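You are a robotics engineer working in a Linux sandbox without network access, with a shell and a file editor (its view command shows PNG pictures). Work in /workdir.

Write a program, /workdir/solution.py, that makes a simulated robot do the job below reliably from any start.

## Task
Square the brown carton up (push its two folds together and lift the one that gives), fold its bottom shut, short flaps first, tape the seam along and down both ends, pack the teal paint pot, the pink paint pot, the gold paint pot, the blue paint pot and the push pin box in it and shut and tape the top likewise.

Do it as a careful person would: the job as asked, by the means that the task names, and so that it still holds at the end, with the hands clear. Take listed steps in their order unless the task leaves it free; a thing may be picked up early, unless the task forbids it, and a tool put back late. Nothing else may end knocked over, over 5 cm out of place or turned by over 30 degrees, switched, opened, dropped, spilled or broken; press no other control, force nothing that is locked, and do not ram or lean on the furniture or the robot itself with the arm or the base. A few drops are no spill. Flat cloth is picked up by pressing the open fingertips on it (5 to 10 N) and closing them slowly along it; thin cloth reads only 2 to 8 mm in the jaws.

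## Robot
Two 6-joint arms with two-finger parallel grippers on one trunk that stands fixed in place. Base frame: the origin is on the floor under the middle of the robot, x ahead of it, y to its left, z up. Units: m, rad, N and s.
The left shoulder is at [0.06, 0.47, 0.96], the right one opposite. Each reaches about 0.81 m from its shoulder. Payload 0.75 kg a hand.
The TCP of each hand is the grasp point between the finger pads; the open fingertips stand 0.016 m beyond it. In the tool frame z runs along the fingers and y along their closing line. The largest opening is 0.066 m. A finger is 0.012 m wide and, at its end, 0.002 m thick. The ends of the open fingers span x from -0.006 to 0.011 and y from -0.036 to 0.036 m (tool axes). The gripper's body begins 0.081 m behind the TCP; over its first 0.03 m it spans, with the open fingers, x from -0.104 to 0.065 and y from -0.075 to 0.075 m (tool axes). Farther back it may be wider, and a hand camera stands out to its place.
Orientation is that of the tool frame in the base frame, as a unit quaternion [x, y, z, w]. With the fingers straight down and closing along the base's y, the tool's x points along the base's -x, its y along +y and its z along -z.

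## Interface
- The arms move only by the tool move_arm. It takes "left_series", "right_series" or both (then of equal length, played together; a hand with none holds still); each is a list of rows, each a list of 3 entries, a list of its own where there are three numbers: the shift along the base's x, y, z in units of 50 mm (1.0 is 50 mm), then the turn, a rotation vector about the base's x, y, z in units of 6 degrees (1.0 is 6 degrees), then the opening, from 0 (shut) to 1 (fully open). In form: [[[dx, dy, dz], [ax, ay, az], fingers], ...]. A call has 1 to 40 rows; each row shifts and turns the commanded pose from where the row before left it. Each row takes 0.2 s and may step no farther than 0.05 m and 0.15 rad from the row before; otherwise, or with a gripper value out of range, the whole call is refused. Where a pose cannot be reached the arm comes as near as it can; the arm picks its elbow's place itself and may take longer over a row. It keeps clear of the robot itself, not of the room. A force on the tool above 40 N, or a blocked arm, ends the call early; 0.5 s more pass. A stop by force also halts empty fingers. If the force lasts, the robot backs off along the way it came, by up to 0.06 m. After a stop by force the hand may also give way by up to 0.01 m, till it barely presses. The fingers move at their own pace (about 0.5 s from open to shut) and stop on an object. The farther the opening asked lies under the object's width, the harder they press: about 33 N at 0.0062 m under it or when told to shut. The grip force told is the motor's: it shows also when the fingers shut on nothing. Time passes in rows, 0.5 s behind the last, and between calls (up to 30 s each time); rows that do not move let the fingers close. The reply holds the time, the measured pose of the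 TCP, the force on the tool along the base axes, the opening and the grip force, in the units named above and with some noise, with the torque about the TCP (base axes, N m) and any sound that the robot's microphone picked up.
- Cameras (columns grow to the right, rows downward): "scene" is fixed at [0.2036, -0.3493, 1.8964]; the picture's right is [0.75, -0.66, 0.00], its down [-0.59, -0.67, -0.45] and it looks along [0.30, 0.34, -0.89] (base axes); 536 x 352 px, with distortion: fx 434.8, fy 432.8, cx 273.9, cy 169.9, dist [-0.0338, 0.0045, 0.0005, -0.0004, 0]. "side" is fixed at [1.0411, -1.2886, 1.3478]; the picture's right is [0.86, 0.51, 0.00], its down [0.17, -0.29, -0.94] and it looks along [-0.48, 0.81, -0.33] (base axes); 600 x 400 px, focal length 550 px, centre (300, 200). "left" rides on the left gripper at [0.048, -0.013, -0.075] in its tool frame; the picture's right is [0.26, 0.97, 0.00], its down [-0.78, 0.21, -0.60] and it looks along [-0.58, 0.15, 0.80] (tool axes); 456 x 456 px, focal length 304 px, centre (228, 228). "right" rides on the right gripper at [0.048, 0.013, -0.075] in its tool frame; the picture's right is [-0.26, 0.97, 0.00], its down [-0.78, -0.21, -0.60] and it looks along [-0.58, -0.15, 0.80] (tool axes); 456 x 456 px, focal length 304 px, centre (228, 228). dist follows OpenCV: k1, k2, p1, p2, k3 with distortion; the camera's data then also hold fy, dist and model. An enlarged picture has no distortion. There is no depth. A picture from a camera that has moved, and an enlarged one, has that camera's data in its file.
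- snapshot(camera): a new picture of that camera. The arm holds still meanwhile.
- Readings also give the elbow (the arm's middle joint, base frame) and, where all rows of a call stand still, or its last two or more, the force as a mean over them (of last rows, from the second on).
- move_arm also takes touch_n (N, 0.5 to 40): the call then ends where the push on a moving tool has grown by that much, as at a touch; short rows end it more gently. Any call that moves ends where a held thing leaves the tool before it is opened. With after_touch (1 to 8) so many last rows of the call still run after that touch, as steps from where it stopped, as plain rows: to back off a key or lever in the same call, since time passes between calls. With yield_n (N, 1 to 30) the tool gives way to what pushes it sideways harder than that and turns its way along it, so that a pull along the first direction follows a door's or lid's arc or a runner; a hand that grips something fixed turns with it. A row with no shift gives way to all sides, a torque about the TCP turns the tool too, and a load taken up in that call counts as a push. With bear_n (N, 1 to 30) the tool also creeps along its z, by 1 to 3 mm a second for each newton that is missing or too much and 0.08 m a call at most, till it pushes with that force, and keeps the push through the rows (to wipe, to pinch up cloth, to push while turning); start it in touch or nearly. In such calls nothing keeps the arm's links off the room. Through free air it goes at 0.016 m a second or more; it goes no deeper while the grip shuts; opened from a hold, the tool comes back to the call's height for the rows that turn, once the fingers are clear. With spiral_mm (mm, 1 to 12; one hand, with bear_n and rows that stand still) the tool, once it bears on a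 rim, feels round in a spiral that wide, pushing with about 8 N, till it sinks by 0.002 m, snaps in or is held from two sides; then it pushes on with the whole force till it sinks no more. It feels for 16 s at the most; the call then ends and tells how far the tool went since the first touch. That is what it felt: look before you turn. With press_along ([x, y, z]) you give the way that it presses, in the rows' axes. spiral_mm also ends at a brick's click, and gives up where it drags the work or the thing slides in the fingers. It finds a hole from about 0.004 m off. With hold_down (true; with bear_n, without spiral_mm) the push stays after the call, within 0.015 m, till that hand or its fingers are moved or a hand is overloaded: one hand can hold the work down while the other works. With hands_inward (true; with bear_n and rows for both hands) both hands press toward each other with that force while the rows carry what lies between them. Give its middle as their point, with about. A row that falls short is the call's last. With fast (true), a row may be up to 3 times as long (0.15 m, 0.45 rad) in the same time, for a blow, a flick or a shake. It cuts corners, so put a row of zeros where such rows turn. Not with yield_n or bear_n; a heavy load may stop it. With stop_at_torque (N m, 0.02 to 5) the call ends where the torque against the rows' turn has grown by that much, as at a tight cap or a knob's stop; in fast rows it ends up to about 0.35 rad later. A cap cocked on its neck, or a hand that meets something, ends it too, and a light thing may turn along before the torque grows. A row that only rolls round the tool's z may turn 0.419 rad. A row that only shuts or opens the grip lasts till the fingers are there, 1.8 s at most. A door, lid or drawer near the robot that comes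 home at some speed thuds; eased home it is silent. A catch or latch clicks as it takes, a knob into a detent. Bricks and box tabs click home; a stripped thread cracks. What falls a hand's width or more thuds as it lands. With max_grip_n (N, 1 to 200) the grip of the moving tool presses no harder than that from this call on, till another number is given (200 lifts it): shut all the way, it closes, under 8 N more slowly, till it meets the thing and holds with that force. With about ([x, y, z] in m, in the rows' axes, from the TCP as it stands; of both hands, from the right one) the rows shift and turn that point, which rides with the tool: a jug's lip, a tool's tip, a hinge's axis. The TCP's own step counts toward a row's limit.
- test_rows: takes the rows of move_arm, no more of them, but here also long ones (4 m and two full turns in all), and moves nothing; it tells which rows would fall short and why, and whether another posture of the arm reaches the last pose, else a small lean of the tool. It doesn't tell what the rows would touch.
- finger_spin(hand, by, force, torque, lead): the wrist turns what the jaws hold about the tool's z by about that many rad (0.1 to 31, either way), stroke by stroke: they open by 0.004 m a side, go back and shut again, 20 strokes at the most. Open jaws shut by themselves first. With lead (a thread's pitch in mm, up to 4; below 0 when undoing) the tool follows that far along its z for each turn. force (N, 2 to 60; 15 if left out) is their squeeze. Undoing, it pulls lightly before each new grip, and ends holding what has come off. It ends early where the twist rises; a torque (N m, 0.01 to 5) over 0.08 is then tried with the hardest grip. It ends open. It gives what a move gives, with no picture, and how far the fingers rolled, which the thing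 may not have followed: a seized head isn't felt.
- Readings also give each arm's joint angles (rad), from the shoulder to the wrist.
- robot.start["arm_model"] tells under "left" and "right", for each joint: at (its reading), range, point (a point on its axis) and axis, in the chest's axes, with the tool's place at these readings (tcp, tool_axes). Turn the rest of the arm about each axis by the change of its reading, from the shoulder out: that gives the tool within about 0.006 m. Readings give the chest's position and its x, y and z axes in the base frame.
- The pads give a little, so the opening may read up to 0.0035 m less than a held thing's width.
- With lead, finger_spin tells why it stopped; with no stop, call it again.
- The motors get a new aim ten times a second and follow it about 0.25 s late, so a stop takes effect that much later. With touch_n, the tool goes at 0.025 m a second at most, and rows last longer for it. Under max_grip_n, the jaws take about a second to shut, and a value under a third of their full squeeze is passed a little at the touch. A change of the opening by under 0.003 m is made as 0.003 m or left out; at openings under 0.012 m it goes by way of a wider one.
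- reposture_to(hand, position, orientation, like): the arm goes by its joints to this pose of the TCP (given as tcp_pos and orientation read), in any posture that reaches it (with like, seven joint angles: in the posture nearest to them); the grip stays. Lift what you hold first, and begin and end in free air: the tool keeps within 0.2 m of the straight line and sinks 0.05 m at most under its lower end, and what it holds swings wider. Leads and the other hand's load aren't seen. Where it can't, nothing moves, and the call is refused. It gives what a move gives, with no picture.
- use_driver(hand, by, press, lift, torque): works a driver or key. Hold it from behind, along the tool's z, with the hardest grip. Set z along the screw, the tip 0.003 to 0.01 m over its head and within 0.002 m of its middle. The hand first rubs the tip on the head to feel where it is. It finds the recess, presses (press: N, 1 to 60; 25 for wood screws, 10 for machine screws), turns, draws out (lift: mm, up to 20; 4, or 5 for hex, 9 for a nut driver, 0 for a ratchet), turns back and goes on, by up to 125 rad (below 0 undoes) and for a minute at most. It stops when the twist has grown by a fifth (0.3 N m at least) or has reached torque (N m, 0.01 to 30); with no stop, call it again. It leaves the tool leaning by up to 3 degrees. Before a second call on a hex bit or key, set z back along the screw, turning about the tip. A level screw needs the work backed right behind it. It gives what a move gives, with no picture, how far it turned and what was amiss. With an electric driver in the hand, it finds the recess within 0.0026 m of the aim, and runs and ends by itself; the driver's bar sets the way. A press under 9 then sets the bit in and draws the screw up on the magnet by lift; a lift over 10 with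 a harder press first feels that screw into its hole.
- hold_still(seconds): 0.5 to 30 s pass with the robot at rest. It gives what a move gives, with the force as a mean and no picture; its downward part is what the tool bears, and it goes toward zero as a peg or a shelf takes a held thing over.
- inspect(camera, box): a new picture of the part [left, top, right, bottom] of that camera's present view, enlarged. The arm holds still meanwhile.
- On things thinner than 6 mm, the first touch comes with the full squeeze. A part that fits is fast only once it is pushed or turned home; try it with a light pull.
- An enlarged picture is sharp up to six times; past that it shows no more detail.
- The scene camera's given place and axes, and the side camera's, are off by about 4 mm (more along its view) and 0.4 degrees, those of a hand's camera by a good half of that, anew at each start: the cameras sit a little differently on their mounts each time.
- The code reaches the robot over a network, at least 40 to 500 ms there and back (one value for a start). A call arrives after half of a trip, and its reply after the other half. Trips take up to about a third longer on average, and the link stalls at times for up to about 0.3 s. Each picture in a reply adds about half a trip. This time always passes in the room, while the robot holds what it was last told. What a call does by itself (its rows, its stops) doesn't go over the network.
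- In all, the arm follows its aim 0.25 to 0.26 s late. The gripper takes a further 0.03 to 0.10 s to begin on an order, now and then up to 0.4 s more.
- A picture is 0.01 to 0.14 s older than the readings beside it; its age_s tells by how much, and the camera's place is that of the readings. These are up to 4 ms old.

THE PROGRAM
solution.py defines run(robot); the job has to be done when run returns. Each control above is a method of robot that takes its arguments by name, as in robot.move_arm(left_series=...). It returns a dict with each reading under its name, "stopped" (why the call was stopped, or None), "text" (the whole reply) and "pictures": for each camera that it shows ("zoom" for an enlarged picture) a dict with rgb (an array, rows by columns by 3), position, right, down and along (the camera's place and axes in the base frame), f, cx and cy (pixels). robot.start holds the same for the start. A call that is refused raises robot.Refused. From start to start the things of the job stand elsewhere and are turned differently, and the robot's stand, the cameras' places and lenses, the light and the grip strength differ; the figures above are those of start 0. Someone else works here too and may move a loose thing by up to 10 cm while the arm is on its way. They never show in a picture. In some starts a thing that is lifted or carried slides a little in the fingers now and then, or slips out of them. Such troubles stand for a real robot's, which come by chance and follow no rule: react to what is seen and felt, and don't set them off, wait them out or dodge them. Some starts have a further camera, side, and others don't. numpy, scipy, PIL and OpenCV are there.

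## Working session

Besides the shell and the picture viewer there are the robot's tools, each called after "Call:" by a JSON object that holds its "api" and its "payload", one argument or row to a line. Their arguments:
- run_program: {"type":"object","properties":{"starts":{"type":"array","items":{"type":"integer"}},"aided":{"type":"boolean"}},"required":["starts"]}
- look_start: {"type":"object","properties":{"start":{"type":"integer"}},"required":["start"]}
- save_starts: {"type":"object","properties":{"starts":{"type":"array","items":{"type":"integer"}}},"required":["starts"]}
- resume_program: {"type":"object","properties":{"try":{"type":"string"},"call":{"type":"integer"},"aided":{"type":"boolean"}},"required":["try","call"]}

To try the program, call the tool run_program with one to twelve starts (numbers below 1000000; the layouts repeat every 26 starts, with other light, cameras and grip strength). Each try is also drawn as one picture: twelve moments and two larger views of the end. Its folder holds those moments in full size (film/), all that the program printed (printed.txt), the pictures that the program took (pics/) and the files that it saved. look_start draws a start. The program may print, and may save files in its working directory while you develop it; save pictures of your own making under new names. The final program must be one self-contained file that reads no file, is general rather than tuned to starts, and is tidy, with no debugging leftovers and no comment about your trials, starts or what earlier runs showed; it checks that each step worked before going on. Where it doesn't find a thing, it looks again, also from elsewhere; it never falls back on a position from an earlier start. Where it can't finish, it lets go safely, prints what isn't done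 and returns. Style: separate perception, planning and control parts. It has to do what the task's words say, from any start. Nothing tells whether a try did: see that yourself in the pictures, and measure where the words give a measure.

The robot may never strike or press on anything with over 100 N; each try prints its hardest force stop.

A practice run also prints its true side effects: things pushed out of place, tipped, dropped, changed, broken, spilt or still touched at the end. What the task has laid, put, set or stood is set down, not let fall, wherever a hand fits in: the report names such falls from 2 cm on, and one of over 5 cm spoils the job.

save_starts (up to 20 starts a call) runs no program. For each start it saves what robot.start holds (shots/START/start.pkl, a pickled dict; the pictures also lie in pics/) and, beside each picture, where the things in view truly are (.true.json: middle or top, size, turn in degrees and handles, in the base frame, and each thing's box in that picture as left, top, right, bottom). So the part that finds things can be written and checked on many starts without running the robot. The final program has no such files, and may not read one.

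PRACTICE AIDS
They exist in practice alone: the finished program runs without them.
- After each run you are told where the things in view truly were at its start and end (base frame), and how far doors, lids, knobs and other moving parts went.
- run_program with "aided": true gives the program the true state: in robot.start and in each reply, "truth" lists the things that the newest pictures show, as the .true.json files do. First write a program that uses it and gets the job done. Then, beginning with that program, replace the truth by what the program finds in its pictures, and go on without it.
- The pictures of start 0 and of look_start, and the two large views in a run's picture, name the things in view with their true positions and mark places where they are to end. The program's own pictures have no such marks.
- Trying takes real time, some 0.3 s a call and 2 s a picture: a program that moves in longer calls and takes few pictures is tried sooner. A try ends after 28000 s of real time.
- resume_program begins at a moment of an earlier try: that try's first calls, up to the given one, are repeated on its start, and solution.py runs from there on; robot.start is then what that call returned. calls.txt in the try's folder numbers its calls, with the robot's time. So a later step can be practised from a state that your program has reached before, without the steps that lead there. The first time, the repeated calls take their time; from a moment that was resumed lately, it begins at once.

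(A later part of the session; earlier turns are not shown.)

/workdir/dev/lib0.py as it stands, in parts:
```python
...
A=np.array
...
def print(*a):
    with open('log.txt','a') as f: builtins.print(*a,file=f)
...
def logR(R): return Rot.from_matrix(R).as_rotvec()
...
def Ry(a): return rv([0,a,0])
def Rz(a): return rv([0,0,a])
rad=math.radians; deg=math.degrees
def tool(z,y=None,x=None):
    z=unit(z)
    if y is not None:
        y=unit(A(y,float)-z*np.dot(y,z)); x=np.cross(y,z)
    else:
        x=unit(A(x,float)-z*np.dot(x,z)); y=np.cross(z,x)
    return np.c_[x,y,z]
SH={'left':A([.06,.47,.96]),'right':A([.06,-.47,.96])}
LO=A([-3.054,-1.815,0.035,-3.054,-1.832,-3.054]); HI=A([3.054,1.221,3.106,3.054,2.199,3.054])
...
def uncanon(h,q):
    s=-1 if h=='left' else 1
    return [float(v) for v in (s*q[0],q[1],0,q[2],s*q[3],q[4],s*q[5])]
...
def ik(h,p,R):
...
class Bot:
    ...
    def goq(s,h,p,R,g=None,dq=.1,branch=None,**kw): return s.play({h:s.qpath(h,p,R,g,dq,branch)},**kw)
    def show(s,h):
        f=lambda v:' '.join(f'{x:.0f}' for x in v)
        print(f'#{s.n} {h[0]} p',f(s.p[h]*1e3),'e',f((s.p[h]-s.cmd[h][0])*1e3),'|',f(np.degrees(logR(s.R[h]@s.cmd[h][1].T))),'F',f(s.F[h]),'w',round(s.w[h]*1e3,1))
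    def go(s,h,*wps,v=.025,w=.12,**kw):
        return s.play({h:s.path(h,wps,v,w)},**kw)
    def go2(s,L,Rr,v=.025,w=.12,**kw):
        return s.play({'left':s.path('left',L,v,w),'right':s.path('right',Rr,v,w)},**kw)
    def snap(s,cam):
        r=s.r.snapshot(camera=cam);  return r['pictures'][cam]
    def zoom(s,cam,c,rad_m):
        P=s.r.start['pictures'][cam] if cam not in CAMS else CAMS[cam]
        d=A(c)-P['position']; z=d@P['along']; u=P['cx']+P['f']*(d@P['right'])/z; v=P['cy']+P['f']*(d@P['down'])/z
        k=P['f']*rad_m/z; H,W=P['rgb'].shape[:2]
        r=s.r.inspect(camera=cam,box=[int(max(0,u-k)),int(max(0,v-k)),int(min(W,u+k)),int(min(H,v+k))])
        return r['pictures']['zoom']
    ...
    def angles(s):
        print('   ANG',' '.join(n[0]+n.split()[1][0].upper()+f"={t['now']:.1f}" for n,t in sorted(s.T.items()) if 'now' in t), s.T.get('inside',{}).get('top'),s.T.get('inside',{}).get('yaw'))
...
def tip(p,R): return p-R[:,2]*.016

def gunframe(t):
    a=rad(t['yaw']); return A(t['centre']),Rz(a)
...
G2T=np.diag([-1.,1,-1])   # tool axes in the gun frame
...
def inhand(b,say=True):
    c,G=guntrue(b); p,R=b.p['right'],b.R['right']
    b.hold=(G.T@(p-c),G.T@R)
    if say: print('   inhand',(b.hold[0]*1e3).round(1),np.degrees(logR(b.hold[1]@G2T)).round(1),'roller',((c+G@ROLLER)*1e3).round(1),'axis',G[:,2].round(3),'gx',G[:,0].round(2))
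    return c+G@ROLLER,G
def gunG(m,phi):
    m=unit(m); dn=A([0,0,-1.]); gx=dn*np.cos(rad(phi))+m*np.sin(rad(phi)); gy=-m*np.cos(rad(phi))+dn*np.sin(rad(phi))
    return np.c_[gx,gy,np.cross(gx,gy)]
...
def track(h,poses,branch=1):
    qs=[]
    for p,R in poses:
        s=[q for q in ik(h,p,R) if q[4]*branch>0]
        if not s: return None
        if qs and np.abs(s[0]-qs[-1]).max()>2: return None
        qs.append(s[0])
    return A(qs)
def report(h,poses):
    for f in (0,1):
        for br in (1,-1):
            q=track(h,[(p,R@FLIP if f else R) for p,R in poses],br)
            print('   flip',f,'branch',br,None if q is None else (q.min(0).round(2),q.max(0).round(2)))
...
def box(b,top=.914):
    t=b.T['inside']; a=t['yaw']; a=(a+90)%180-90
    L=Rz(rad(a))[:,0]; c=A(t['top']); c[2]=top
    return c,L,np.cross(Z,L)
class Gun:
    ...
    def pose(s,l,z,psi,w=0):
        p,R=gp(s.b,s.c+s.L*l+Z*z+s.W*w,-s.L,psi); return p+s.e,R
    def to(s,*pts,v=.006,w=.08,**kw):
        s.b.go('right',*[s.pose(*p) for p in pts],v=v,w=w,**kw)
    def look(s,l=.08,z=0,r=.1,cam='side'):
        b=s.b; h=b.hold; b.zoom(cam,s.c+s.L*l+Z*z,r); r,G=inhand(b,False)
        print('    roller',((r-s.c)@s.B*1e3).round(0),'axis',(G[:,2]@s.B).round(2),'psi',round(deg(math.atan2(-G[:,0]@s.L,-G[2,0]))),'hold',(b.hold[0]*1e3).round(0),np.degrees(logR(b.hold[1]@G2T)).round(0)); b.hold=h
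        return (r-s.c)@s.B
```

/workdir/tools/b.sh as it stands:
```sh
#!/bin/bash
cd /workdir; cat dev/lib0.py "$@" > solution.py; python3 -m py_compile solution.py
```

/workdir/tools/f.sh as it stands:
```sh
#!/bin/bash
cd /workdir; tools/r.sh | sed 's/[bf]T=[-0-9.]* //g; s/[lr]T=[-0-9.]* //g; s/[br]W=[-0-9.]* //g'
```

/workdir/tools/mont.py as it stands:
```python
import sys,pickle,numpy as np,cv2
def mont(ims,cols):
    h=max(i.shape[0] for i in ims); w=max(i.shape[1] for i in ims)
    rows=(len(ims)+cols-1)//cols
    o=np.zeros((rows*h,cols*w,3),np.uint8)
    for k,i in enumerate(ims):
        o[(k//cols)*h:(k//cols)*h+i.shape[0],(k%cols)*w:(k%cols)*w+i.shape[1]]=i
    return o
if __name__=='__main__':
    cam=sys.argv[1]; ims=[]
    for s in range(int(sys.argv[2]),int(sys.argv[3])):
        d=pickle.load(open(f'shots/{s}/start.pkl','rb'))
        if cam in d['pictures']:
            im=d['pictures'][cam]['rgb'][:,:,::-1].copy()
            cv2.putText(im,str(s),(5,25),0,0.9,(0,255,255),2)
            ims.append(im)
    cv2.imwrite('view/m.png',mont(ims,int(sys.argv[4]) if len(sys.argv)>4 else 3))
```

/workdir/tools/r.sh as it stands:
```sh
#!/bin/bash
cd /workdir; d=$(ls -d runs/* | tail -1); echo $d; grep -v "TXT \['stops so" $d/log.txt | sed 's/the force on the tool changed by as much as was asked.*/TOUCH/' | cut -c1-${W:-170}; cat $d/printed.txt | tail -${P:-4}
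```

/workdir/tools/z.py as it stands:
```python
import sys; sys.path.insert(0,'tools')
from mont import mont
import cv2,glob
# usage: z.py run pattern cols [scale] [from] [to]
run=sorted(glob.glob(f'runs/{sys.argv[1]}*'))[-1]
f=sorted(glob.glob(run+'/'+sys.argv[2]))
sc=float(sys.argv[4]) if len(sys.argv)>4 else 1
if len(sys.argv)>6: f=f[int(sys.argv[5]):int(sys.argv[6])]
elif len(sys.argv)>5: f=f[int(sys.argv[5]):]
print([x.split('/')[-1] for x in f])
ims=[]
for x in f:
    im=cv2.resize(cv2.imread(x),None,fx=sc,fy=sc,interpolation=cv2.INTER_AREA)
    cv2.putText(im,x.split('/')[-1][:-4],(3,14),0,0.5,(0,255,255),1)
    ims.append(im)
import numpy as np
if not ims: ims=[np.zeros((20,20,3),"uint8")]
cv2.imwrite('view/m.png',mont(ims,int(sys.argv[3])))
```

```bash
cd /workdir && W=220 tools/f.sh; python3 tools/z.py 051 'pics/*.png' 5 .65 1
```

```text
runs/051_start20
   inhand [-55.2  -9.2  -7.8] [-1.7 -9.8 -1.2] roller [441.2 -50.5 956.6] axis [-0.296 -0.953  0.058] gx [-0.07 -0.04 -1.  ]
#209 r p 607 -87 1119 e 7 3 -21 | -2 2 1 F -15 -6 -7 w 19.6
#210 r p 607 -87 1103 e 7 3 -17 | -3 2 1 F 5 3 -1 w 19.6
    roller [90. -3. 25.] axis [ 0.02 -1.    0.05] psi 26 hold [-60. -15.  -5.] [ -1. -10.  -1.]
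#212 r p 607 -87 1082 e 6 1 4 | 0 3 -0 F 8 3 8 w 19.9
   TXT ['heard: rip']
    roller [79.  4. 11.] axis [-0.01 -1.    0.03] psi 30 hold [-61. -15.  -5.] [-3. -9.  1.]
#215 r p 571 -77 1076 e 13 -4 -2 | 0 4 -1 F 10 4 6 w 20.7
   TXT ['heard: rip, rip']
    roller [31.  2. 12.] axis [-0.02 -1.    0.04] psi 34 hold [-63. -14.  -7.] [-2. -9.  4.]
#217 r p 570 -72 1101 e 12 1 -39 | -3 4 0 F -1 0 -9 w 19.8
    roller [44.  1. 27.] axis [ 0.02 -1.    0.03] psi 29 hold [-61. -14.  -7.] [  0. -11.  -0.]
#219 r p 540 -60 1146 e 14 3 -30 | -3 4 -0 F 13 6 -2 w 19.6
#220 r p 538 -61 1128 e 13 2 -28 | -3 3 -0 F 12 6 -3 w 19.6
    roller [86. -2. 18.] axis [ 0.08 -1.    0.04] psi 3 hold [-58.  -9.  -7.] [  3. -11.  -1.]
#222 r p 536 -62 1122 e 10 -1 9 | 0 1 -1 F 7 4 10 w 19.6
   TXT ['heard: snap, rip']
    roller [86.  3. 12.] axis [ 0.02 -1.    0.01] psi 2 hold [-57.  -8.  -8.] [ 0. -9. -0.]
#225 r p 497 -52 1122 e 14 -5 9 | 0 1 -1 F 8 3 9 w 19.6
   TXT ['heard: rip']
    roller [45. -0. 12.] axis [ 0.05 -1.    0.  ] psi 2 hold [-57.  -8.  -9.] [  3. -10.  -0.]
#227 r p 496 -47 1147 e 12 0 -29 | -3 3 -0 F -2 -2 -8 w 19.6
    roller [44. -6. 38.] axis [ 0.03 -1.    0.07] psi 3 hold [-56.  -9.  -7.] [  1. -10.  -1.]
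#229 r p 450 -186 1160 e 13 4 -16 | -2 3 0 F 8 3 -2 w 19.6
   TXT ['heard: snap']
#230 l p 350 -4 1064 e 10 -12 22 | -2 0 0 F -2 4 -4 w 65.9
                                                                     ~~~~~~~^^^^^^^^^^^^^^^^^^^
  File "solution.py", line 128, in qpath
    q1=min(sol,key=lambda q:np.abs(q-q0).sum())
ValueError: min() iterable argument is empty
['275_zoom.png', '278_zoom.png', '280_zoom.png', '282_zoom.png', '285_zoom.png', '289_zoom.png', '291_zoom.png', '293_zoom.png']
```

View /workdir/view/m.png

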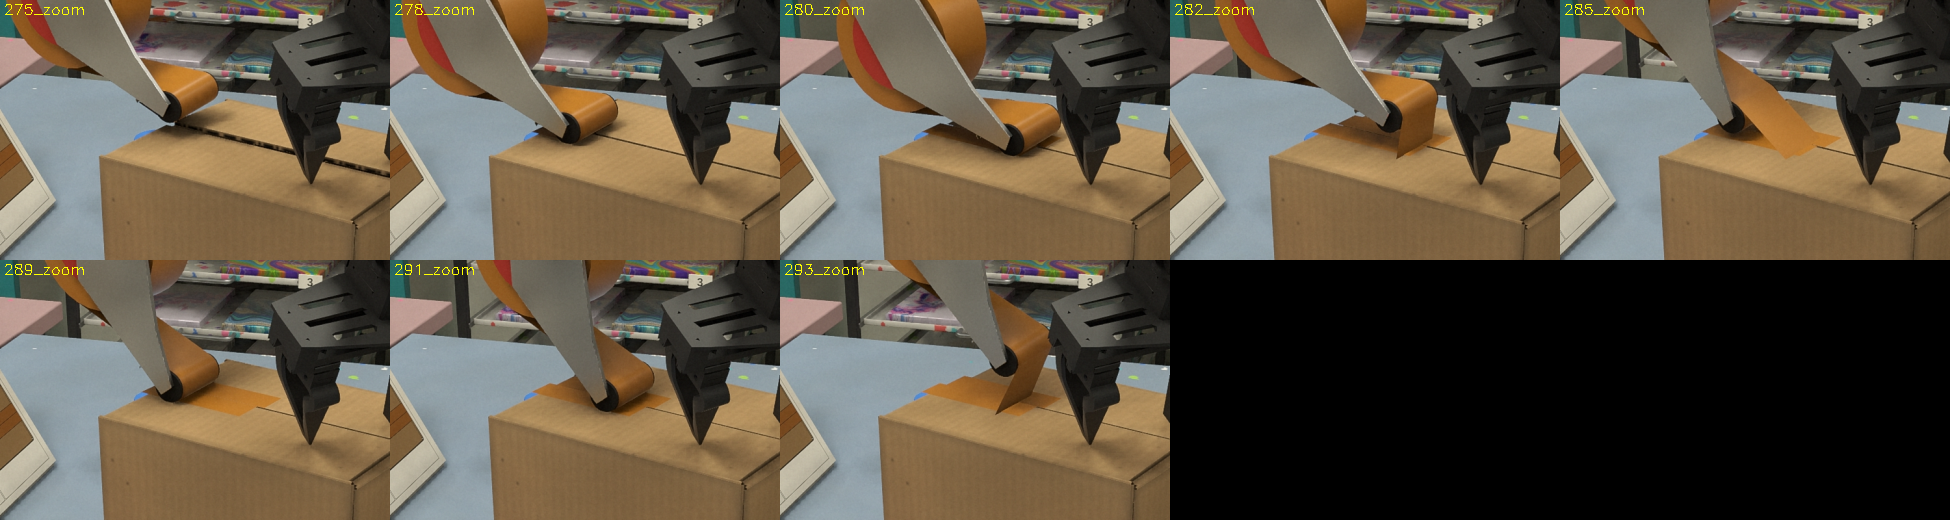

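```bash
cd /workdir && python3 - <<'E'
s=open('dev/lib0.py').read()
s=s.replace("np.degrees(logR(b.hold[1]@G2T)).round(0)); b.hold=h","np.degrees(logR(b.hold[1]@G2T)).round(0),'carton',((box(b)[0]-s.c)@s.B*1e3).round(0)[:2],b.T['inside']['yaw']); b.hold=h")
open('dev/lib0.py','w').write(s)
E
cat > dev/e29.py <<'E'
def run(robot):
    b=Bot(robot,('051',230,20))
    b.go('left',(A([.35,.25,1.1]),))
    g=Gun(b); g.e=A([-.012,0,.018])
    g.to((.03,.05,-10),v=.02); g.to((.03,.03,-45)); r=g.look(0)
    g.e=g.e-g.W*r[1]
    g.to((.03,-.008,-45)); g.look(0)
    for l in (-.02,-.07,-.10):
        g.to((l,-.008,-45)); g.look(-.05)
    for l,z in ((-.12,-.005),(-.122,-.03),(-.118,-.06)):
        g.to((l,z,-50)); g.look(-.1)
E
tools/b.sh dev/e29.py
```

```text
(no output)
```

Call:
{"api": "resume_program", "payload": {
  "try": "051_start20",
  "call": 230,
  "aided": true
}}

```text
start 20: the program crashed; ended at 481 s after 8 calls; force stops 0; side effects: kit gun is still touched; picture: runs/052_start20/film.png
truly, at the start (base frame, m): brown carton middle [0.43, 0.025, 0.742], turned -90.0 degrees; teal paint pot middle [0.59, 0.215, 0.76], turned -79.0 degrees; brown carton inside top [0.388, 0.025, 0.818], turned -90.0 degrees; pink paint pot middle [0.57, 0.3, 0.76], turned -76.0 degrees; gold paint pot middle [0.605, -0.285, 0.76], turned -99.0 degrees; blue paint pot middle [0.62, -0.37, 0.76], turned -103.0 degrees; push pin box middle [0.45, 0.28, 0.757], turned -87.0 degrees; brown carton back bottom flap middle [0.344, -0.125, 0.751], turned to 0.0 degrees (shut 90.0, open 0.0); brown carton back wall middle [0.43, -0.125, 0.751], turned to 178.0 degrees (shut 90.0, open 0.0); brown carton front bottom flap middle [0.344, 0.025, 0.742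], turned to 0.0 degrees (shut 90.0, open 0.0); brown carton left bottom flap middle [0.348, 0.055, 0.748], turned to 0.0 degrees (shut 90.0, open 0.0); brown carton back top flap middle [0.516, -0.125, 0.751], turned to 0.0 degrees (shut 90.0, open 0.0); brown carton left wall middle [0.43, 0.055, 0.748], turned to 2.0 degrees (shut 90.0, open 0.0); brown carton front top flap middle [0.516, 0.025, 0.742], turned to 0.0 degrees (shut 90.0, open 0.0); brown carton left top flap middle [0.512, 0.055, 0.748], turned to 0.0 degrees (shut 90.0, open 0.0); red tape gun middle [0.442, -0.421, 0.769], turned 10.0 degrees
truly, at the end (base frame, m): brown carton middle [0.376, -0.101, 0.864], turned -20.0 degrees; teal paint pot middle [0.59, 0.215, 0.76], turned -79.0 degrees; brown carton inside top [0.402, -0.029, 0.906], turned -20.0 degrees; pink paint pot middle [0.57, 0.3, 0.76], turned -76.0 degrees; gold paint pot middle [0.605, -0.285, 0.76], turned -99.0 degrees; blue paint pot middle [0.62, -0.37, 0.76], turned -103.0 degrees; push pin box middle [0.447, 0.281, 0.757], turned -88.0 degrees; red tape gun middle [0.348, -0.013, 1.061], turned -16.0 degrees; brown carton left bottom flap middle [0.34, -0.009, 0.908], turned to 90.0 degrees (shut 90.0, open 0.0); brown carton front bottom flap middle [0.389, -0.065, 0.912], turned to 90.2 degrees (shut 90.0, open 0.0); brown carton back bottom flap middle [0.421, 0.005, 0.912], turned to 90.3 degrees (shut 90.0, open 0.0); brown carton left wall middle [0.304, 0.006, 0.864], turned to 87.4 degrees (shut 90.0, open 0.0); brown carton right bottom flap middle [0.47, -0.052, 0.908], turned to 90.0 degrees (shut 90.0, open 0.0); brown carton back wall middle [0.434, 0.041, 0.864], turned to 92.6 degrees (shut 90.0, open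 0.0); brown carton left top flap middle [0.304, 0.006, 0.782], turned to -0.5 degrees (shut 90.0, open 0.0); brown carton right wall middle [0.506, -0.066, 0.864], turned to 87.4 degrees (shut 90.0, open 0.0)
truly, parts that move: brown carton back bottom flap turns from 90 (shut) to 0 (open) degrees: 0 at the start, 0 to 90.3 on the way, 90.3 at the end; brown carton back wall turns from 90 (shut) to 0 (open) degrees: 178 at the start, 92.6 to 178 on the way, 92.6 at the end; brown carton front bottom flap turns from 90 (shut) to 0 (open) degrees: 0 at the start, 0 to 90.2 on the way, 90.2 at the end; brown carton left bottom flap turns from 90 (shut) to 0 (open) degrees: 0 at the start, 0 to 90 on the way, 90 at the end; brown carton back top flap turns from 90 (shut) to 0 (open) degrees: 0 at the start, 0 to 6.3 on the way, 1.2 at the end; brown carton left wall turns from 90 (shut) to 0 (open) degrees: 2 at the start, 2 to 87.4 on the way, 87.4 at the end; brown carton front top flap turns from 90 (shut) to 0 (open) degrees: 0 at the start, 0 to 0 on the way, 0 at the end; brown carton left top flap turns from 90 (shut) to 0 (open) degrees: 0 at the start, -0.6 to 0 on the way, -0.5 at the end
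Traceback (most recent call last):
  File "solution.py", line 251, in run
    g.to((l,-.008,-45)); g.look(-.05)
    ~~~~^^^^^^^^^^^^^^^
  File "solution.py", line 238, in to
    s.b.go('right',*[s.pose(*p) for p in pts],v=v,w=w,**kw)
    ~~~~~~^^^^^^^^^^^^^^^^^^^^^^^^^^^^^^^^^^^^^^^^^^^^^^^^^
  File "solution.py", line 142, in go
    return s.play({h:s.path(h,wps,v,w)},**kw)
           ~~~~~~^^^^^^^^^^^^^^^^^^^^^^^^^^^^
  File "solution.py", line 119, in play
    if r['stopped'] and 'touch_n' not in kw: raise RuntimeError('stopped')
                                             ^^^^^^^^^^^^^^^^^^^^^^^^^^^^^
RuntimeError: stopped
```

```bash
cd /workdir && W=220 P=1 tools/f.sh; python3 tools/z.py 052 'pics/*zoom.png' 4 .65
```

```text
runs/052_start20
#231 l p 365 237 1134 e 15 -13 34 | -3 -0 0 F 5 -4 4 w 65.9
   inhand [-59.1 -10.   -8. ] [ 2.5 -8.8 -0.2] roller [ 392.2 -195.1  963.3] axis [-0.236 -0.969  0.068] gx [-0.08 -0.05 -1.  ]
#233 r p 434 -33 1170 e 8 0 -17 | -3 3 -0 F -7 -6 -6 w 19.6
#234 r p 327 8 1110 e 12 1 -22 | -3 3 -1 F 6 8 -4 w 19.6
    roller [12. -1. 33.] axis [ 0.04 -1.    0.02] psi -45 hold [-41.  -3. -11.] [  2. -13.  -2.] carton [0. 0.] -20.0
#236 r p 322 6 1089 e 7 -2 -6 | -2 2 0 F -1 2 1 w 19.6
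    roller [ 7.  1. 11.] axis [ 0.06 -1.   -0.  ] psi -45 hold [-41.  -2. -11.] [  3. -13.  -1.] carton [0. 0.] -20.0
#238 r p 322 6 1088 e 54 -19 -6 | -2 2 0 F -0 -0 1 w 19.6
   STOPPED SHORT ['row 1 (row 1: joint 4 at its end (1 is at the shoulder); short by 0.008 m and 0.017 rad)']
RuntimeError: stopped
['301_zoom.png', '303_zoom.png']
```

View /workdir/view/m.png

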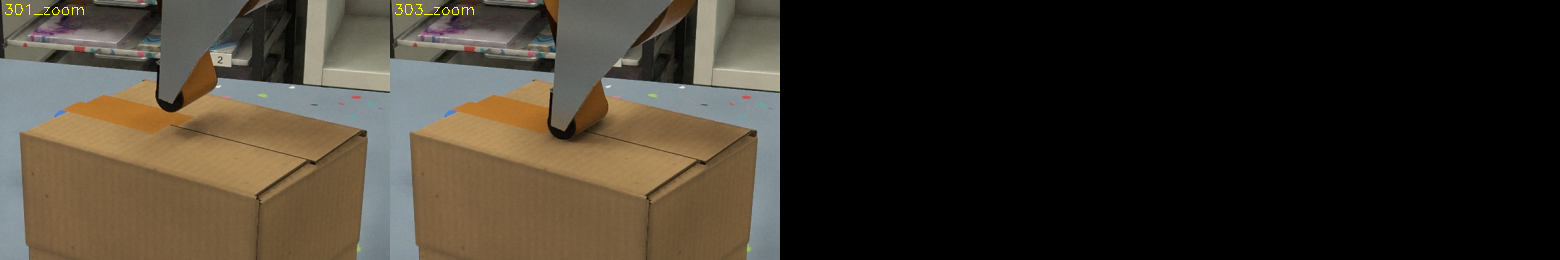

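```bash
cd /workdir && python3 - <<'E'
s=open('dev/lib0.py').read()
s=s.replace("    def show(s,h):","""    def repost(s,h,p,R,branch):
        q=[q for q in ik(h,p,R) if q[4]*branch>0][0]; print('   repost',q.round(2))
        s.r.reposture_to(hand=h,position=[float(v) for v in p],orientation=Rot.from_matrix(R).as_quat().tolist(),like=uncanon(h,q))
        s.cmd[h]=(A(p),R); s.show(h); print('   got',s.q[h].round(2))
        s.log.append((dict(s.cmd),{k:v for k,v in s.last.items() if k not in('pictures','text')},{},s.n,dict(s.g),dict(s.mem))); pickle.dump(s.log,open('calls.pkl','wb'))
    def show(s,h):""")
open('dev/lib0.py','w').write(s)
E
cat > dev/e29.py <<'E'
def run(robot):
    b=Bot(robot,('052',234,20))
    g=Gun(b); g.e=A([-.010,0,.018])
    g.to((.03,.09,-45),v=.02)
    report('right',[g.pose(*p) for p in [(.03,.09,-45),(.03,0,-45),(-.05,0,-45),(-.12,0,-50),(-.12,-.06,-50)]])
    b.repost('right',*g.pose(.03,.09,-45),-1)
    b.snap('scene'); inhand(b)
    g.to((.03,.03,-45)); r=g.look(0)
    g.e=g.e-g.W*r[1]
    g.to((.03,-.018,-45)); g.look(0)
    for l in (-.02,-.07,-.10):
        g.to((l,-.018,-45)); g.look(-.05)
    for l,z in ((-.12,-.015),(-.122,-.04),(-.118,-.07)):
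        g.to((l,z,-50)); g.look(-.1)
E
tools/b.sh dev/e29.py
```

```text
(no output)
```

Call:
{"api": "resume_program", "payload": {
  "try": "052_start20",
  "call": 234,
  "aided": true
}}

```text
start 20: the program crashed; ended at 486 s after 5 calls; force stops 0; side effects: kit gun is still touched; kit gun does not stay where it was left; picture: runs/053_start20/film.png
truly, at the start (base frame, m): brown carton middle [0.43, 0.025, 0.742], turned -90.0 degrees; teal paint pot middle [0.59, 0.215, 0.76], turned -79.0 degrees; brown carton inside top [0.388, 0.025, 0.818], turned -90.0 degrees; pink paint pot middle [0.57, 0.3, 0.76], turned -76.0 degrees; gold paint pot middle [0.605, -0.285, 0.76], turned -99.0 degrees; blue paint pot middle [0.62, -0.37, 0.76], turned -103.0 degrees; push pin box middle [0.45, 0.28, 0.757], turned -87.0 degrees; brown carton back bottom flap middle [0.344, -0.125, 0.751], turned to 0.0 degrees (shut 90.0, open 0.0); brown carton back wall middle [0.43, -0.125, 0.751], turned to 178.0 degrees (shut 90.0, open 0.0); brown carton front bottom flap middle [0.344, 0.025, 0.742], turned to 0.0 degrees (shut 90.0, open 0.0); brown carton left bottom flap middle [0.348, 0.055, 0.748], turned to 0.0 degrees (shut 90.0, open 0.0); brown carton back top flap middle [0.516, -0.125, 0.751], turned to 0.0 degrees (shut 90.0, open 0.0); brown carton left wall middle [0.43, 0.055, 0.748], turned to 2.0 degrees (shut 90.0, open 0.0); brown carton front top flap middle [0.516, 0.025, 0.742], turned to 0.0 degrees (shut 90.0, open 0.0); brown carton left top flap middle [0.512, 0.055, 0.748], turned to 0.0 degrees (shut 90.0, open 0.0); red tape gun middle [0.442, -0.421, 0.769], turned 10.0 degrees
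truly, at the end (base frame, m): teal paint pot middle [0.59, 0.215, 0.76], turned -79.0 degrees; brown carton inside top [0.402, -0.029, 0.906], turned -20.0 degrees; pink paint pot middle [0.57, 0.3, 0.76], turned -76.0 degrees; gold paint pot middle [0.605, -0.285, 0.76], turned -99.0 degrees; blue paint pot middle [0.62, -0.37, 0.76], turned -103.0 degrees; push pin box middle [0.447, 0.281, 0.757], turned -88.0 degrees; red tape gun middle [0.363, -0.018, 1.098], turned -22.0 degrees; brown carton left bottom flap middle [0.34, -0.009, 0.908], turned to 90.0 degrees (shut 90.0, open 0.0); brown carton back bottom flap middle [0.421, 0.005, 0.912], turned to 90.3 degrees (shut 90.0, open 0.0); brown carton front bottom flap middle [0.389, -0.065, 0.912], turned to 90.2 degrees (shut 90.0, open 0.0); brown carton left wall middle [0.304, 0.006, 0.864], turned to 87.4 degrees (shut 90.0, open 0.0); brown carton right bottom flap middle [0.47, -0.052, 0.908], turned to 90.0 degrees (shut 90.0, open 0.0); brown carton back wall middle [0.434, 0.041, 0.864], turned to 92.6 degrees (shut 90.0, open 0.0); brown carton left top flap middle [0.304, 0.006, 0.782], turned to -0.5 degrees (shut 90.0, open 0.0); brown carton back top flap middle [0.433, 0.04, 0.778], turned to 1.2 degrees (shut 90.0, open 0.0); brown carton right top flap middle [0.505, -0.066, 0.782], turned to -0.0 degrees (shut 90.0, open 0.0)
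truly, parts that move: brown carton back bottom flap turns from 90 (shut) to 0 (open) degrees: 0 at the start, 0 to 90.3 on the way, 90.3 at the end; brown carton back wall turns from 90 (shut) to 0 (open) degrees: 178 at the start, 92.6 to 178 on the way, 92.6 at the end; brown carton front bottom flap turns from 90 (shut) to 0 (open) degrees: 0 at the start, 0 to 90.2 on the way, 90.2 at the end; brown carton left bottom flap turns from 90 (shut) to 0 (open) degrees: 0 at the start, 0 to 90 on the way, 90 at the end; brown carton back top flap turns from 90 (shut) to 0 (open) degrees: 0 at the start, 0 to 1.2 on the way, 1.2 at the end; brown carton left wall turns from 90 (shut) to 0 (open) degrees: 2 at the start, 2 to 87.4 on the way, 87.4 at the end; brown carton front top flap turns from 90 (shut) to 0 (open) degrees: 0 at the start, -0.8 to 0 on the way, -0.8 at the end; brown carton left top flap turns from 90 (shut) to 0 (open) degrees: 0 at the start, -0.5 to 0 on the way, -0.5 at the end
Traceback (most recent call last):
  File "solution.py", line 255, in run
    g.to((.03,.03,-45)); r=g.look(0)
    ~~~~^^^^^^^^^^^^^^^
  File "solution.py", line 243, in to
    s.b.go('right',*[s.pose(*p) for p in pts],v=v,w=w,**kw)
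    ~~~~~~^^^^^^^^^^^^^^^^^^^^^^^^^^^^^^^^^^^^^^^^^^^^^^^^^
  File "solution.py", line 147, in go
    return s.play({h:s.path(h,wps,v,w)},**kw)
           ~~~~~~^^^^^^^^^^^^^^^^^^^^^^^^^^^^
  File "solution.py", line 119, in play
    if r['stopped'] and 'touch_n' not in kw: raise RuntimeError('stopped')
                                             ^^^^^^^^^^^^^^^^^^^^^^^^^^^^^
RuntimeError: stopped
```

```bash
cd /workdir && W=220 P=1 tools/f.sh; python3 tools/z.py 053 'pics/*zoom.png' 4 .65
```

```text
runs/053_start20
   inhand [-41.2  -2.9 -10.9] [  2.2 -12.8  -1.7] roller [412.6 -33.9 946.8] axis [-0.309 -0.951  0.017] gx [ 0.66 -0.23 -0.71]
#236 r p 341 8 1151 e 7 5 -34 | -4 3 -0 F 1 -0 -9 w 19.6
   flip 0 branch 1 None
   flip 0 branch -1 (array([ 1.05, -0.02,  1.76,  0.04, -0.72,  1.45]), array([ 1.52,  0.23,  2.02,  0.99, -0.04,  2.34]))
   flip 1 branch 1 None
   flip 1 branch -1 (array([ 1.05, -0.02,  1.76,  0.04, -0.72, -1.69]), array([ 1.52,  0.23,  2.02,  0.99, -0.04, -0.81]))
   repost [ 1.05 -0.02  1.76  0.37 -0.04  2.01]
#237 r p 341 7 1156 e 7 4 -29 | -3 2 -0 F 6 9 -2 w 19.6
   got [ 1.04  0.02  1.77  3.07  0.02 -0.69]
   inhand [-43.7  -5.9 -11.3] [  2.2 -12.3  -1.7] roller [423.5 -47.2 992.3] axis [-0.348 -0.935  0.068] gx [ 0.63 -0.29 -0.72]
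#239 r p 337 4 1126 e 6 -2 1 | -2 2 0 F 1 -0 -0 w 19.6
   STOPPED SHORT ['row 9 (row 9: joint 4 at its end (1 is at the shoulder); short by 0.006 m and 0.017 rad)']
RuntimeError: stopped
[]
```

View /workdir/view/m.png

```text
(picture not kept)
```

```bash
cd /workdir && cat > dev/e29.py <<'E'
def run(robot):
    b=Bot(robot,('046',207,20))
    g=Gun(b); g.e=A([-.006,0,.018])
    g.to((.15,.03,5),v=.02)
    for psi in (5,20,33):
        g.to((.14,-.04,psi),v=.012); r=g.look(.12,cam='scene')
        g.e=g.e-g.W*r[1]-Z*(r[2]+.04)
        g.to((.115,-.04,psi)); r=g.look(.12,cam='scene')
        g.e=g.e-g.W*r[1]
        g.to((.095,-.04,psi)); g.look(.12,cam='scene')
        g.to((.095,-.015,psi)); g.look(.12,cam='scene')
        g.to((.145,-.015,psi)); g.look(.12,cam='scene')
E
tools/b.sh dev/e29.py
```

```text
(no output)
```

Call:
{"api": "resume_program", "payload": {
  "try": "046_start20",
  "call": 207,
  "aided": true
}}

```text
start 20: the program crashed; ended at 457 s after 23 calls; force stops 0; side effects: kit carton back bottom is still touched; kit carton front bottom is still touched; kit gun is still touched; picture: runs/054_start20/film.png
truly, at the start (base frame, m): brown carton middle [0.43, 0.025, 0.742], turned -90.0 degrees; teal paint pot middle [0.59, 0.215, 0.76], turned -79.0 degrees; brown carton inside top [0.388, 0.025, 0.818], turned -90.0 degrees; pink paint pot middle [0.57, 0.3, 0.76], turned -76.0 degrees; gold paint pot middle [0.605, -0.285, 0.76], turned -99.0 degrees; blue paint pot middle [0.62, -0.37, 0.76], turned -103.0 degrees; push pin box middle [0.45, 0.28, 0.757], turned -87.0 degrees; brown carton back bottom flap middle [0.344, -0.125, 0.751], turned to 0.0 degrees (shut 90.0, open 0.0); brown carton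 back wall middle [0.43, -0.125, 0.751], turned to 178.0 degrees (shut 90.0, open 0.0); brown carton front bottom flap middle [0.344, 0.025, 0.742], turned to 0.0 degrees (shut 90.0, open 0.0); brown carton left bottom flap middle [0.348, 0.055, 0.748], turned to 0.0 degrees (shut 90.0, open 0.0); brown carton back top flap middle [0.516, -0.125, 0.751], turned to 0.0 degrees (shut 90.0, open 0.0); brown carton left wall middle [0.43, 0.055, 0.748], turned to 2.0 degrees (shut 90.0, open 0.0); brown carton front top flap middle [0.516, 0.025, 0.742], turned to 0.0 degrees (shut 90.0, open 0.0); brown carton left top flap middle [0.512, 0.055, 0.748], turned to 0.0 degrees (shut 90.0, open 0.0); red tape gun middle [0.442, -0.421, 0.769], turned 10.0 degrees
truly, at the end (base frame, m): brown carton middle [0.378, -0.106, 0.864], turned -18.0 degrees; teal paint pot middle [0.59, 0.215, 0.76], turned -79.0 degrees; brown carton inside top [0.402, -0.033, 0.906], turned -18.0 degrees; pink paint pot middle [0.57, 0.3, 0.76], turned -76.0 degrees; gold paint pot middle [0.605, -0.285, 0.76], turned -99.0 degrees; blue paint pot middle [0.62, -0.37, 0.76], turned -103.0 degrees; push pin box middle [0.447, 0.281, 0.757], turned -88.0 degrees; brown carton left bottom flap middle [0.339, -0.014, 0.908], turned to 89.6 degrees (shut 90.0, open 0.0); brown carton back bottom flap middle [0.42, 0.001, 0.912], turned to 89.3 degrees (shut 90.0, open 0.0); red tape gun middle [0.65, -0.102, 0.98], turned 164.0 degrees; brown carton front bottom flap middle [0.39, -0.07, 0.914], turned to 86.5 degrees (shut 90.0, open 0.0); brown carton left wall middle [0.303, -0.001, 0.864], turned to 87.4 degrees (shut 90.0, open 0.0); brown carton back wall middle [0.432, 0.037, 0.864], turned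 to 92.6 degrees (shut 90.0, open 0.0); brown carton right bottom flap middle [0.471, -0.054, 0.908], turned to 89.7 degrees (shut 90.0, open 0.0); brown carton left top flap middle [0.303, -0.001, 0.781], turned to -0.5 degrees (shut 90.0, open 0.0); brown carton back top flap middle [0.431, 0.034, 0.778], turned to 5.9 degrees (shut 90.0, open 0.0)
truly, parts that move: brown carton back bottom flap turns from 90 (shut) to 0 (open) degrees: 0 at the start, 0 to 90 on the way, 89.3 at the end; brown carton back wall turns from 90 (shut) to 0 (open) degrees: 178 at the start, 92.6 to 178 on the way, 92.6 at the end; brown carton front bottom flap turns from 90 (shut) to 0 (open) degrees: 0 at the start, 0 to 87 on the way, 86.5 at the end; brown carton left bottom flap turns from 90 (shut) to 0 (open) degrees: 0 at the start, 0 to 89.7 on the way, 89.6 at the end; brown carton back top flap turns from 90 (shut) to 0 (open) degrees: 0 at the start, 0 to 5.9 on the way, 5.9 at the end; brown carton left wall turns from 90 (shut) to 0 (open) degrees: 2 at the start, 2 to 87.4 on the way, 87.4 at the end; brown carton front top flap turns from 90 (shut) to 0 (open) degrees: 0 at the start, 0 to 0 on the way, 0 at the end; brown carton left top flap turns from 90 (shut) to 0 (open) degrees: 0 at the start, -0.6 to 0 on the way, -0.5 at the end
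Traceback (most recent call last):
  File "solution.py", line 253, in run
    g.to((.14,-.04,psi),v=.012); r=g.look(.12,cam='scene')
    ~~~~^^^^^^^^^^^^^^^^^^^^^^^
  File "solution.py", line 243, in to
    s.b.go('right',*[s.pose(*p) for p in pts],v=v,w=w,**kw)
    ~~~~~~^^^^^^^^^^^^^^^^^^^^^^^^^^^^^^^^^^^^^^^^^^^^^^^^^
  File "solution.py", line 147, in go
    return s.play({h:s.path(h,wps,v,w)},**kw)
           ~~~~~~^^^^^^^^^^^^^^^^^^^^^^^^^^^^
  File "solution.py", line 119, in play
    if r['stopped'] and 'touch_n' not in kw: raise RuntimeError('stopped')
                                             ^^^^^^^^^^^^^^^^^^^^^^^^^^^^^
RuntimeError: stopped
```

```bash
cd /workdir && W=220 P=1 tools/f.sh; python3 tools/z.py 054 'pics/*zoom.png' 5 .45
```

```text
runs/054_start20
   inhand [-55.2  -9.2  -7.8] [-1.7 -9.8 -1.2] roller [441.2 -50.5 956.6] axis [-0.296 -0.953  0.058] gx [-0.07 -0.04 -1.  ]
#209 r p 604 -88 1136 e 8 3 -19 | -2 2 0 F -15 -6 -8 w 19.6
#210 r p 598 -90 1050 e 11 -2 -35 | -3 3 0 F 16 6 -5 w 19.6
    roller [136. -15. -55.] axis [ 0.05 -1.    0.07] psi 8 hold [-58.  -9.  -5.] [ 1. -9. -1.] carton [0. 0.] -18.0
#212 r p 585 -73 1065 e 17 -7 -35 | -3 2 -1 F 16 5 -5 w 19.6
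    roller [125.  -2. -41.] axis [ 0.03 -1.    0.07] psi 6 hold [-57.  -9.  -7.] [  0. -10.  -2.] carton [0. 0.] -18.0
#214 r p 575 -74 1067 e 26 -16 -32 | -4 2 -2 F 18 4 -4 w 19.6
   TXT ['heard: rip']
    roller [123.  -6. -41.] axis [ 0.07 -1.    0.06] psi 3 hold [-56.  -7.  -7.] [  4. -10.  -4.] carton [0. 0.] -18.0
#216 r p 574 -73 1084 e 25 -15 -41 | -4 2 -2 F 6 -1 -9 w 19.8
   TXT ['heard: rip']
    roller [124.   2. -26.] axis [-0.08 -0.99  0.06] psi 3 hold [-57.  -9.  -7.] [ -5. -11.  -4.] carton [0. 0.] -18.0
#218 r p 602 -70 1104 e 5 3 -21 | -2 2 0 F -15 -5 -7 w 19.8
    roller [146.  12.  -5.] axis [ 0.03 -1.    0.03] psi 4 hold [-57. -10.  -6.] [ -1. -11.  -3.] carton [0. 0.] -18.0
#220 r p 642 -85 1056 e 4 2 -21 | -3 3 1 F -17 -5 -6 w 19.8
    roller [141.  14. -34.] axis [ 0.01 -1.    0.03] psi 20 hold [-60. -14.  -5.] [ -2. -11.  -3.] carton [0. 0.] -18.0
#222 r p 621 -95 1036 e 12 -2 -36 | -3 3 0 F 19 6 -4 w 19.8
    roller [123.  -7. -55.] axis [ 0.01 -1.    0.05] psi 20 hold [-60. -12.  -6.] [ -1. -11.  -3.] carton [0. 0.] -18.0
#224 r p 617 -99 1037 e 25 -18 -35 | -4 2 -1 F 19 4 -4 w 19.8
    roller [123.  -9. -55.] axis [-0.02 -1.    0.05] psi 19 hold [-60. -11.  -6.] [ -1. -11.  -3.] carton [0. 0.] -18.0
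#226 r p 617 -98 1054 e 25 -17 -44 | -4 3 -2 F 4 -3 -10 w 19.8
    roller [123.  -8. -38.] axis [-0.02 -1.    0.05] psi 19 hold [-60. -11.  -6.] [ -1. -11.  -4.] carton [-0.  1.] -18.0
#228 r p 647 -91 1076 e 7 5 -21 | -3 2 1 F -17 -5 -6 w 19.8
    roller [151.  12. -14.] axis [ 0.02 -1.    0.02] psi 19 hold [-58. -14.  -5.] [ -1. -12.  -4.] carton [-0.  1.] -18.0
#230 r p 664 -100 1040 e -5 5 -4 | -4 -2 1 F -9 -3 -3 w 19.8
   STOPPED SHORT ['row 5 (row 5: the arm is stretched; short by 0.01 m and 0.035 rad)']
RuntimeError: stopped
['275_zoom.png', '277_zoom.png', '279_zoom.png', '281_zoom.png', '283_zoom.png', '285_zoom.png', '287_zoom.png', '289_zoom.png', '292_zoom.png', '294_zoom.png']
```

View /workdir/view/m.png

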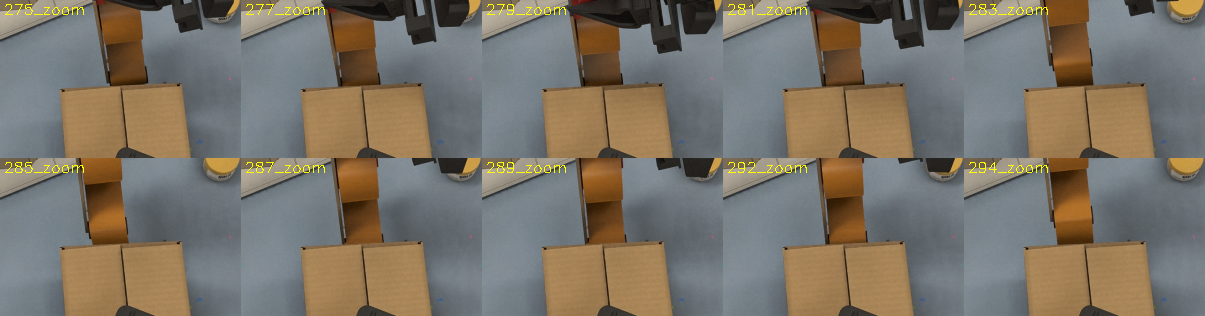

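```bash
cd /workdir && cat > tools/search1.py <<'E'
import sys; sys.path.insert(0,'dev')
from lib0 import *
import builtins; print=builtins.print
def handpts():
    P=[]
    for x in (-.035,.03):
        for y in (-.076,.076):
            for d in (.081,.102): P.append([x,y,-d])
    for x in (-.115,-.06):
        for y in (-.024,.024):
            for d in (.095,.145): P.append([x,y,-d])
    for d in (.12,.16,.2):
        for a in range(0,360,45): P.append([.042*np.cos(rad(a)),.042*np.sin(rad(a)),-d])
    return A(P)
HP=handpts()
path=[(.14,-.05,10),(.12,-.05,10),(.12,.012,5),(.05,.012,0),(-.02,.012,-20),(-.1,.012,-45),(-.12,0,-55),(-.12,-.055,-55),(-.14,-.055,-30)]
for beta in (8,20,30):
  for cx in (.37,.42):
    out=[]
    for yaw in (0,-10,-20,-30,-40):
      for cy in (0,-.04,-.08):
        L=Rz(rad(yaw))[:,0]; qs=[];ds=[];cl=[];ok=True
        for top in (.914,.839):
            ps=[]
            for l,z,psi in path:
                G=gunG(-L,psi); r=A([cx,cy,top])+L*l+Z*z
                p=r+G@(A([-.05,-.0176,-.008])-ROLLER); R=G@Ry(-rad(beta))@G2T
                ps.append((p,R)); ds.append(np.linalg.norm(p-R[:,2]*.2-SH['right']))
                w=p+HP@R.T; cl.append(np.hypot(np.maximum(w[:,0]-.18,0),np.maximum(w[:,2]-.833,0)).min())
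            q=track('right',ps,1)
            if q is None: ok=False;break
            qs.append(q)
        if ok:
            q=np.vstack(qs); out.append(f'  yaw {yaw} cy {cy}: d {max(ds):.3f} q4min {q[:,4].min():.2f} q3 {q[:,3].min():.2f}..{q[:,3].max():.2f} q5 {q[:,5].min():.2f}..{q[:,5].max():.2f} deck {min(cl)*1e3:.0f}') if max(ds)<.59 and q[:,4].min()>.35 else None
    print('beta',beta,'cx',cx, R[:,2].round(2)); print('\n'.join(out))
E
python3 tools/search1.py
```

```text
beta 8 cx 0.37 [ 0.69  0.71 -0.12]

beta 8 cx 0.42 [ 0.69  0.71 -0.12]

beta 20 cx 0.37 [ 0.74  0.61 -0.3 ]

beta 20 cx 0.42 [ 0.74  0.61 -0.3 ]

beta 30 cx 0.37 [ 0.75  0.5  -0.43]

beta 30 cx 0.42 [ 0.75  0.5  -0.43]
```

```bash
cd /workdir && sed -i "s/ if max(ds)<.59 and q\[:,4\].min()>.35 else None//; s/for cy in (0,-.04,-.08)/for cy in (-.02,-.08)/; s/if q is None: ok=False;break/if q is None: ok=False; out.append(f'  yaw {yaw} cy {cy} X d {max(ds):.3f} {np.argmax(ds)}'); break/; s/for cx in (.37,.42)/for cx in (.40,)/" tools/search1.py; python3 tools/search1.py
```

```text
beta 8 cx 0.4 [ 0.69  0.71 -0.12]
  yaw 0 cy -0.02 X d 0.619 0
  yaw 0 cy -0.08: d 0.597 q4min 0.60 q3 1.42..2.96 q5 -0.93..1.81 deck 12
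  yaw -10 cy -0.02 X d 0.573 0
  yaw -10 cy -0.08 X d 0.552 0
  yaw -20 cy -0.02 X d 0.526 0
  yaw -20 cy -0.08 X d 0.506 0
  yaw -30 cy -0.02 X d 0.478 0
  yaw -30 cy -0.08 X d 0.458 0
  yaw -40 cy -0.02 X d 0.497 6
  yaw -40 cy -0.08 X d 0.438 6
beta 20 cx 0.4 [ 0.74  0.61 -0.3 ]
  yaw 0 cy -0.02 X d 0.638 0
  yaw 0 cy -0.08 X d 0.615 0
  yaw -10 cy -0.02 X d 0.594 0
  yaw -10 cy -0.08 X d 0.573 0
  yaw -20 cy -0.02 X d 0.547 0
  yaw -20 cy -0.08 X d 0.528 0
  yaw -30 cy -0.02 X d 0.503 2
  yaw -30 cy -0.08 X d 0.482 2
  yaw -40 cy -0.02 X d 0.530 6
  yaw -40 cy -0.08 X d 0.473 6
beta 30 cx 0.4 [ 0.75  0.5  -0.43]
  yaw 0 cy -0.02 X d 0.658 0
  yaw 0 cy -0.08 X d 0.634 0
  yaw -10 cy -0.02 X d 0.615 0
  yaw -10 cy -0.08 X d 0.593 0
  yaw -20 cy -0.02 X d 0.570 0
  yaw -20 cy -0.08 X d 0.550 0
  yaw -30 cy -0.02 X d 0.530 2
  yaw -30 cy -0.08 X d 0.509 2
  yaw -40 cy -0.02 X d 0.562 6
  yaw -40 cy -0.08 X d 0.505 6
```

```bash
cd /workdir && python3 - <<'E'
import sys; sys.path.insert(0,'dev')
from lib0 import *
import builtins; print=builtins.print
import lib0
lib0.LO[:]=-9; lib0.HI[:]=9
path=[(.14,-.05,10),(.12,.012,5),(.05,.012,0),(-.02,.012,-20),(-.1,.012,-45),(-.12,-.055,-55),(-.14,-.055,-30)]
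for beta in (8,25,40):
  for cx,cy,yaw in ((.40,-.08,0),(.40,-.08,-10),(.40,-.05,-20),(.42,0,-30),(.42,0,-45)):
    L=Rz(rad(yaw))[:,0]; s=f'b{beta} {cx} {cy} {yaw}: '
    for top in (.914,.839):
        for l,z,psi in path:
            G=gunG(-L,psi); r=A([cx,cy,top])+L*l+Z*z
            p=r+G@(A([-.05,-.0176,-.008])-ROLLER); R=G@Ry(-rad(beta))@G2T
            q=ik('right',p,R)
            s+=f'{deg(q[0][3]):4.0f}/{deg(q[0][4]):2.0f} ' if q else '  --    '
        s+='| '
    print(s)
E
```

```text
b8 0.4 -0.08 0:   81/72   81/70   87/64   99/52  137/34  168/53  138/42 |   85/70   86/68   93/64  109/55  150/49  170/73  148/58 | 
b8 0.4 -0.08 -10:   88/63   85/60   92/53  109/38  175/27 -167/50  169/35 |   93/63   92/60  101/55  124/45  177/44 -170/67  172/52 | 
b8 0.4 -0.05 -20:   95/51   91/47  100/39  131/22 -147/29 -146/48 -158/33 |  103/53  101/49  114/43  149/33 -157/42 -151/59 -164/47 | 
b8 0.42 0 -30:  105/38   96/33  110/23 -176/12 -121/32 -127/44 -132/33 |  116/42  113/36  132/30 -178/25 -134/39 -134/51 -142/41 | 
b8 0.42 0 -45:  135/29  127/18  176/11 -112/24  -97/44 -103/50 -104/42 |  147/38  148/27  178/24 -133/31 -108/46 -110/53 -114/46 | 
b25 0.4 -0.08 0:   --      --      63/65   69/40 -172/ 6 -151/37  133/12 |   --      64/72   69/60   86/37 -178/24 -159/55  161/28 | 
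b25 0.4 -0.08 -10:   63/68   60/66   63/54   63/26 -106/19 -127/42 -134/12 |   68/63   66/60   73/49   94/23 -138/28 -138/54 -160/27 | 
b25 0.4 -0.05 -20:   65/54   59/53   59/40   27/13  -92/32 -110/47 -100/24 |   73/50   69/47   75/35  116/ 6 -113/35 -119/52 -126/30 | 
b25 0.42 0 -30:   63/41   51/40   44/28  -32/17  -79/42  -94/50  -81/33 |   77/37   66/34   68/21  -80/ 9  -93/41 -102/51  -99/33 | 
b25 0.42 0 -45:   70/23   39/23    2/17  -56/34  -70/60  -78/64  -69/51 |  100/22   71/15    9/ 4  -76/29  -78/56  -82/63  -79/48 | 
b40 0.4 -0.08 0:   --      --      44/74   35/42  -60/23 -107/39  -26/13 |   --      --      48/64   48/31 -103/20 -125/47 -128/ 8 | 
b40 0.4 -0.08 -10:   --      --      41/64   19/35  -68/36  -95/48  -55/24 |   48/74   45/70   46/54   30/22  -90/33 -108/51  -94/19 | 
b40 0.4 -0.05 -20:   44/69   38/69   33/54   -6/34  -66/48  -84/55  -58/36 |   49/59   43/57   40/43  -10/20  -79/44  -92/55  -77/31 | 
b40 0.42 0 -30:   38/58   29/62   20/50  -22/42  -61/60  -73/64  -53/49 |   45/48   35/48   26/37  -31/30  -68/54  -78/61  -63/43 | 
b40 0.42 0 -45:   34/40   19/46    1/43  -36/55   --      --     -50/71 |   45/30   25/33    1/29  -44/44  -60/76   --     -55/62 | 
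```

```bash
cd /workdir && cat >> dev/lib0.py <<'E'
def pickgun2(b,beta=30,gx=-.046):
    c,G=gunframe(b.TT['red tape gun']); p=c+G@A([gx,-.0176,-.012]); R=G@Ry(-rad(beta))@G2T
    b.goq('right',p+[0,0,.12],R,.8,branch=1)
    b.go('right',(p+[0,0,.04],R))
    e=b.p['right']-b.cmd['right'][0]; e[2]=0
    b.go('right',(p-e+[0,0,.004],R),v=.012); b.go('right',(p-e-[0,0,.035],R),v=.004,touch_n=6)
    b.go('right',(None,None,0))
    b.go('right',(p+[0,0,.16],R,0),v=.02)
    return p,R
E
sed -i 's/if G0 is None: G0=b.R\[.right.\]@G2T/if G0 is None: G0=b.R["right"]@G2T@Ry(rad(BETA))/; s/^GRIP=/BETA=35; GRIP=/' dev/lib0.py
cat > dev/e30.py <<'E'
def run(robot):
    b=Bot(robot,('042',173,20))
    b.TT['red tape gun']={'centre': [0.442, -0.421, 0.769],'yaw':10}
    pl,RL=b.cmd['left']; pl=pl-Z*.015; b.go('left',(pl,))
    o=A([.365,0,0]); R=tool(-Z+A([.35,.25,0]),y=ex); s=A([.495,.10,.89])
    b.goq('right',tip(s+Z*.09,R),R,0,branch=1); b.go('right',(tip(s,R),))
    an=range(-5,-51,-5)
    b.go2([(o+Rz(rad(a*.7))@(pl-o),Rz(rad(a*.7))@RL) for a in an],[(tip(o+Rz(rad(a))@(s-o),R),) for a in an],v=.02)
    b.snap('scene'); b.angles()
    p=b.cmd['right'][0]; b.go('right',(p+A([.02,.02,0]),),(p+A([.02,.02,.1]),),(p+A([-.05,-.25,.1]),))
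    pickgun2(b); g=Gun(b); b.zoom('side',b.p['right'],.2); b.snap('right')
    b.goq('right',*g.pose(.17,.04,5,-.06),0,branch=1); b.snap('scene'); inhand(b); b.angles()
    g.to((.15,-.04,8),v=.012); g.look(.1,r=.2); b.snap('right')
E
tools/b.sh dev/e30.py
```

```text
(no output)
```

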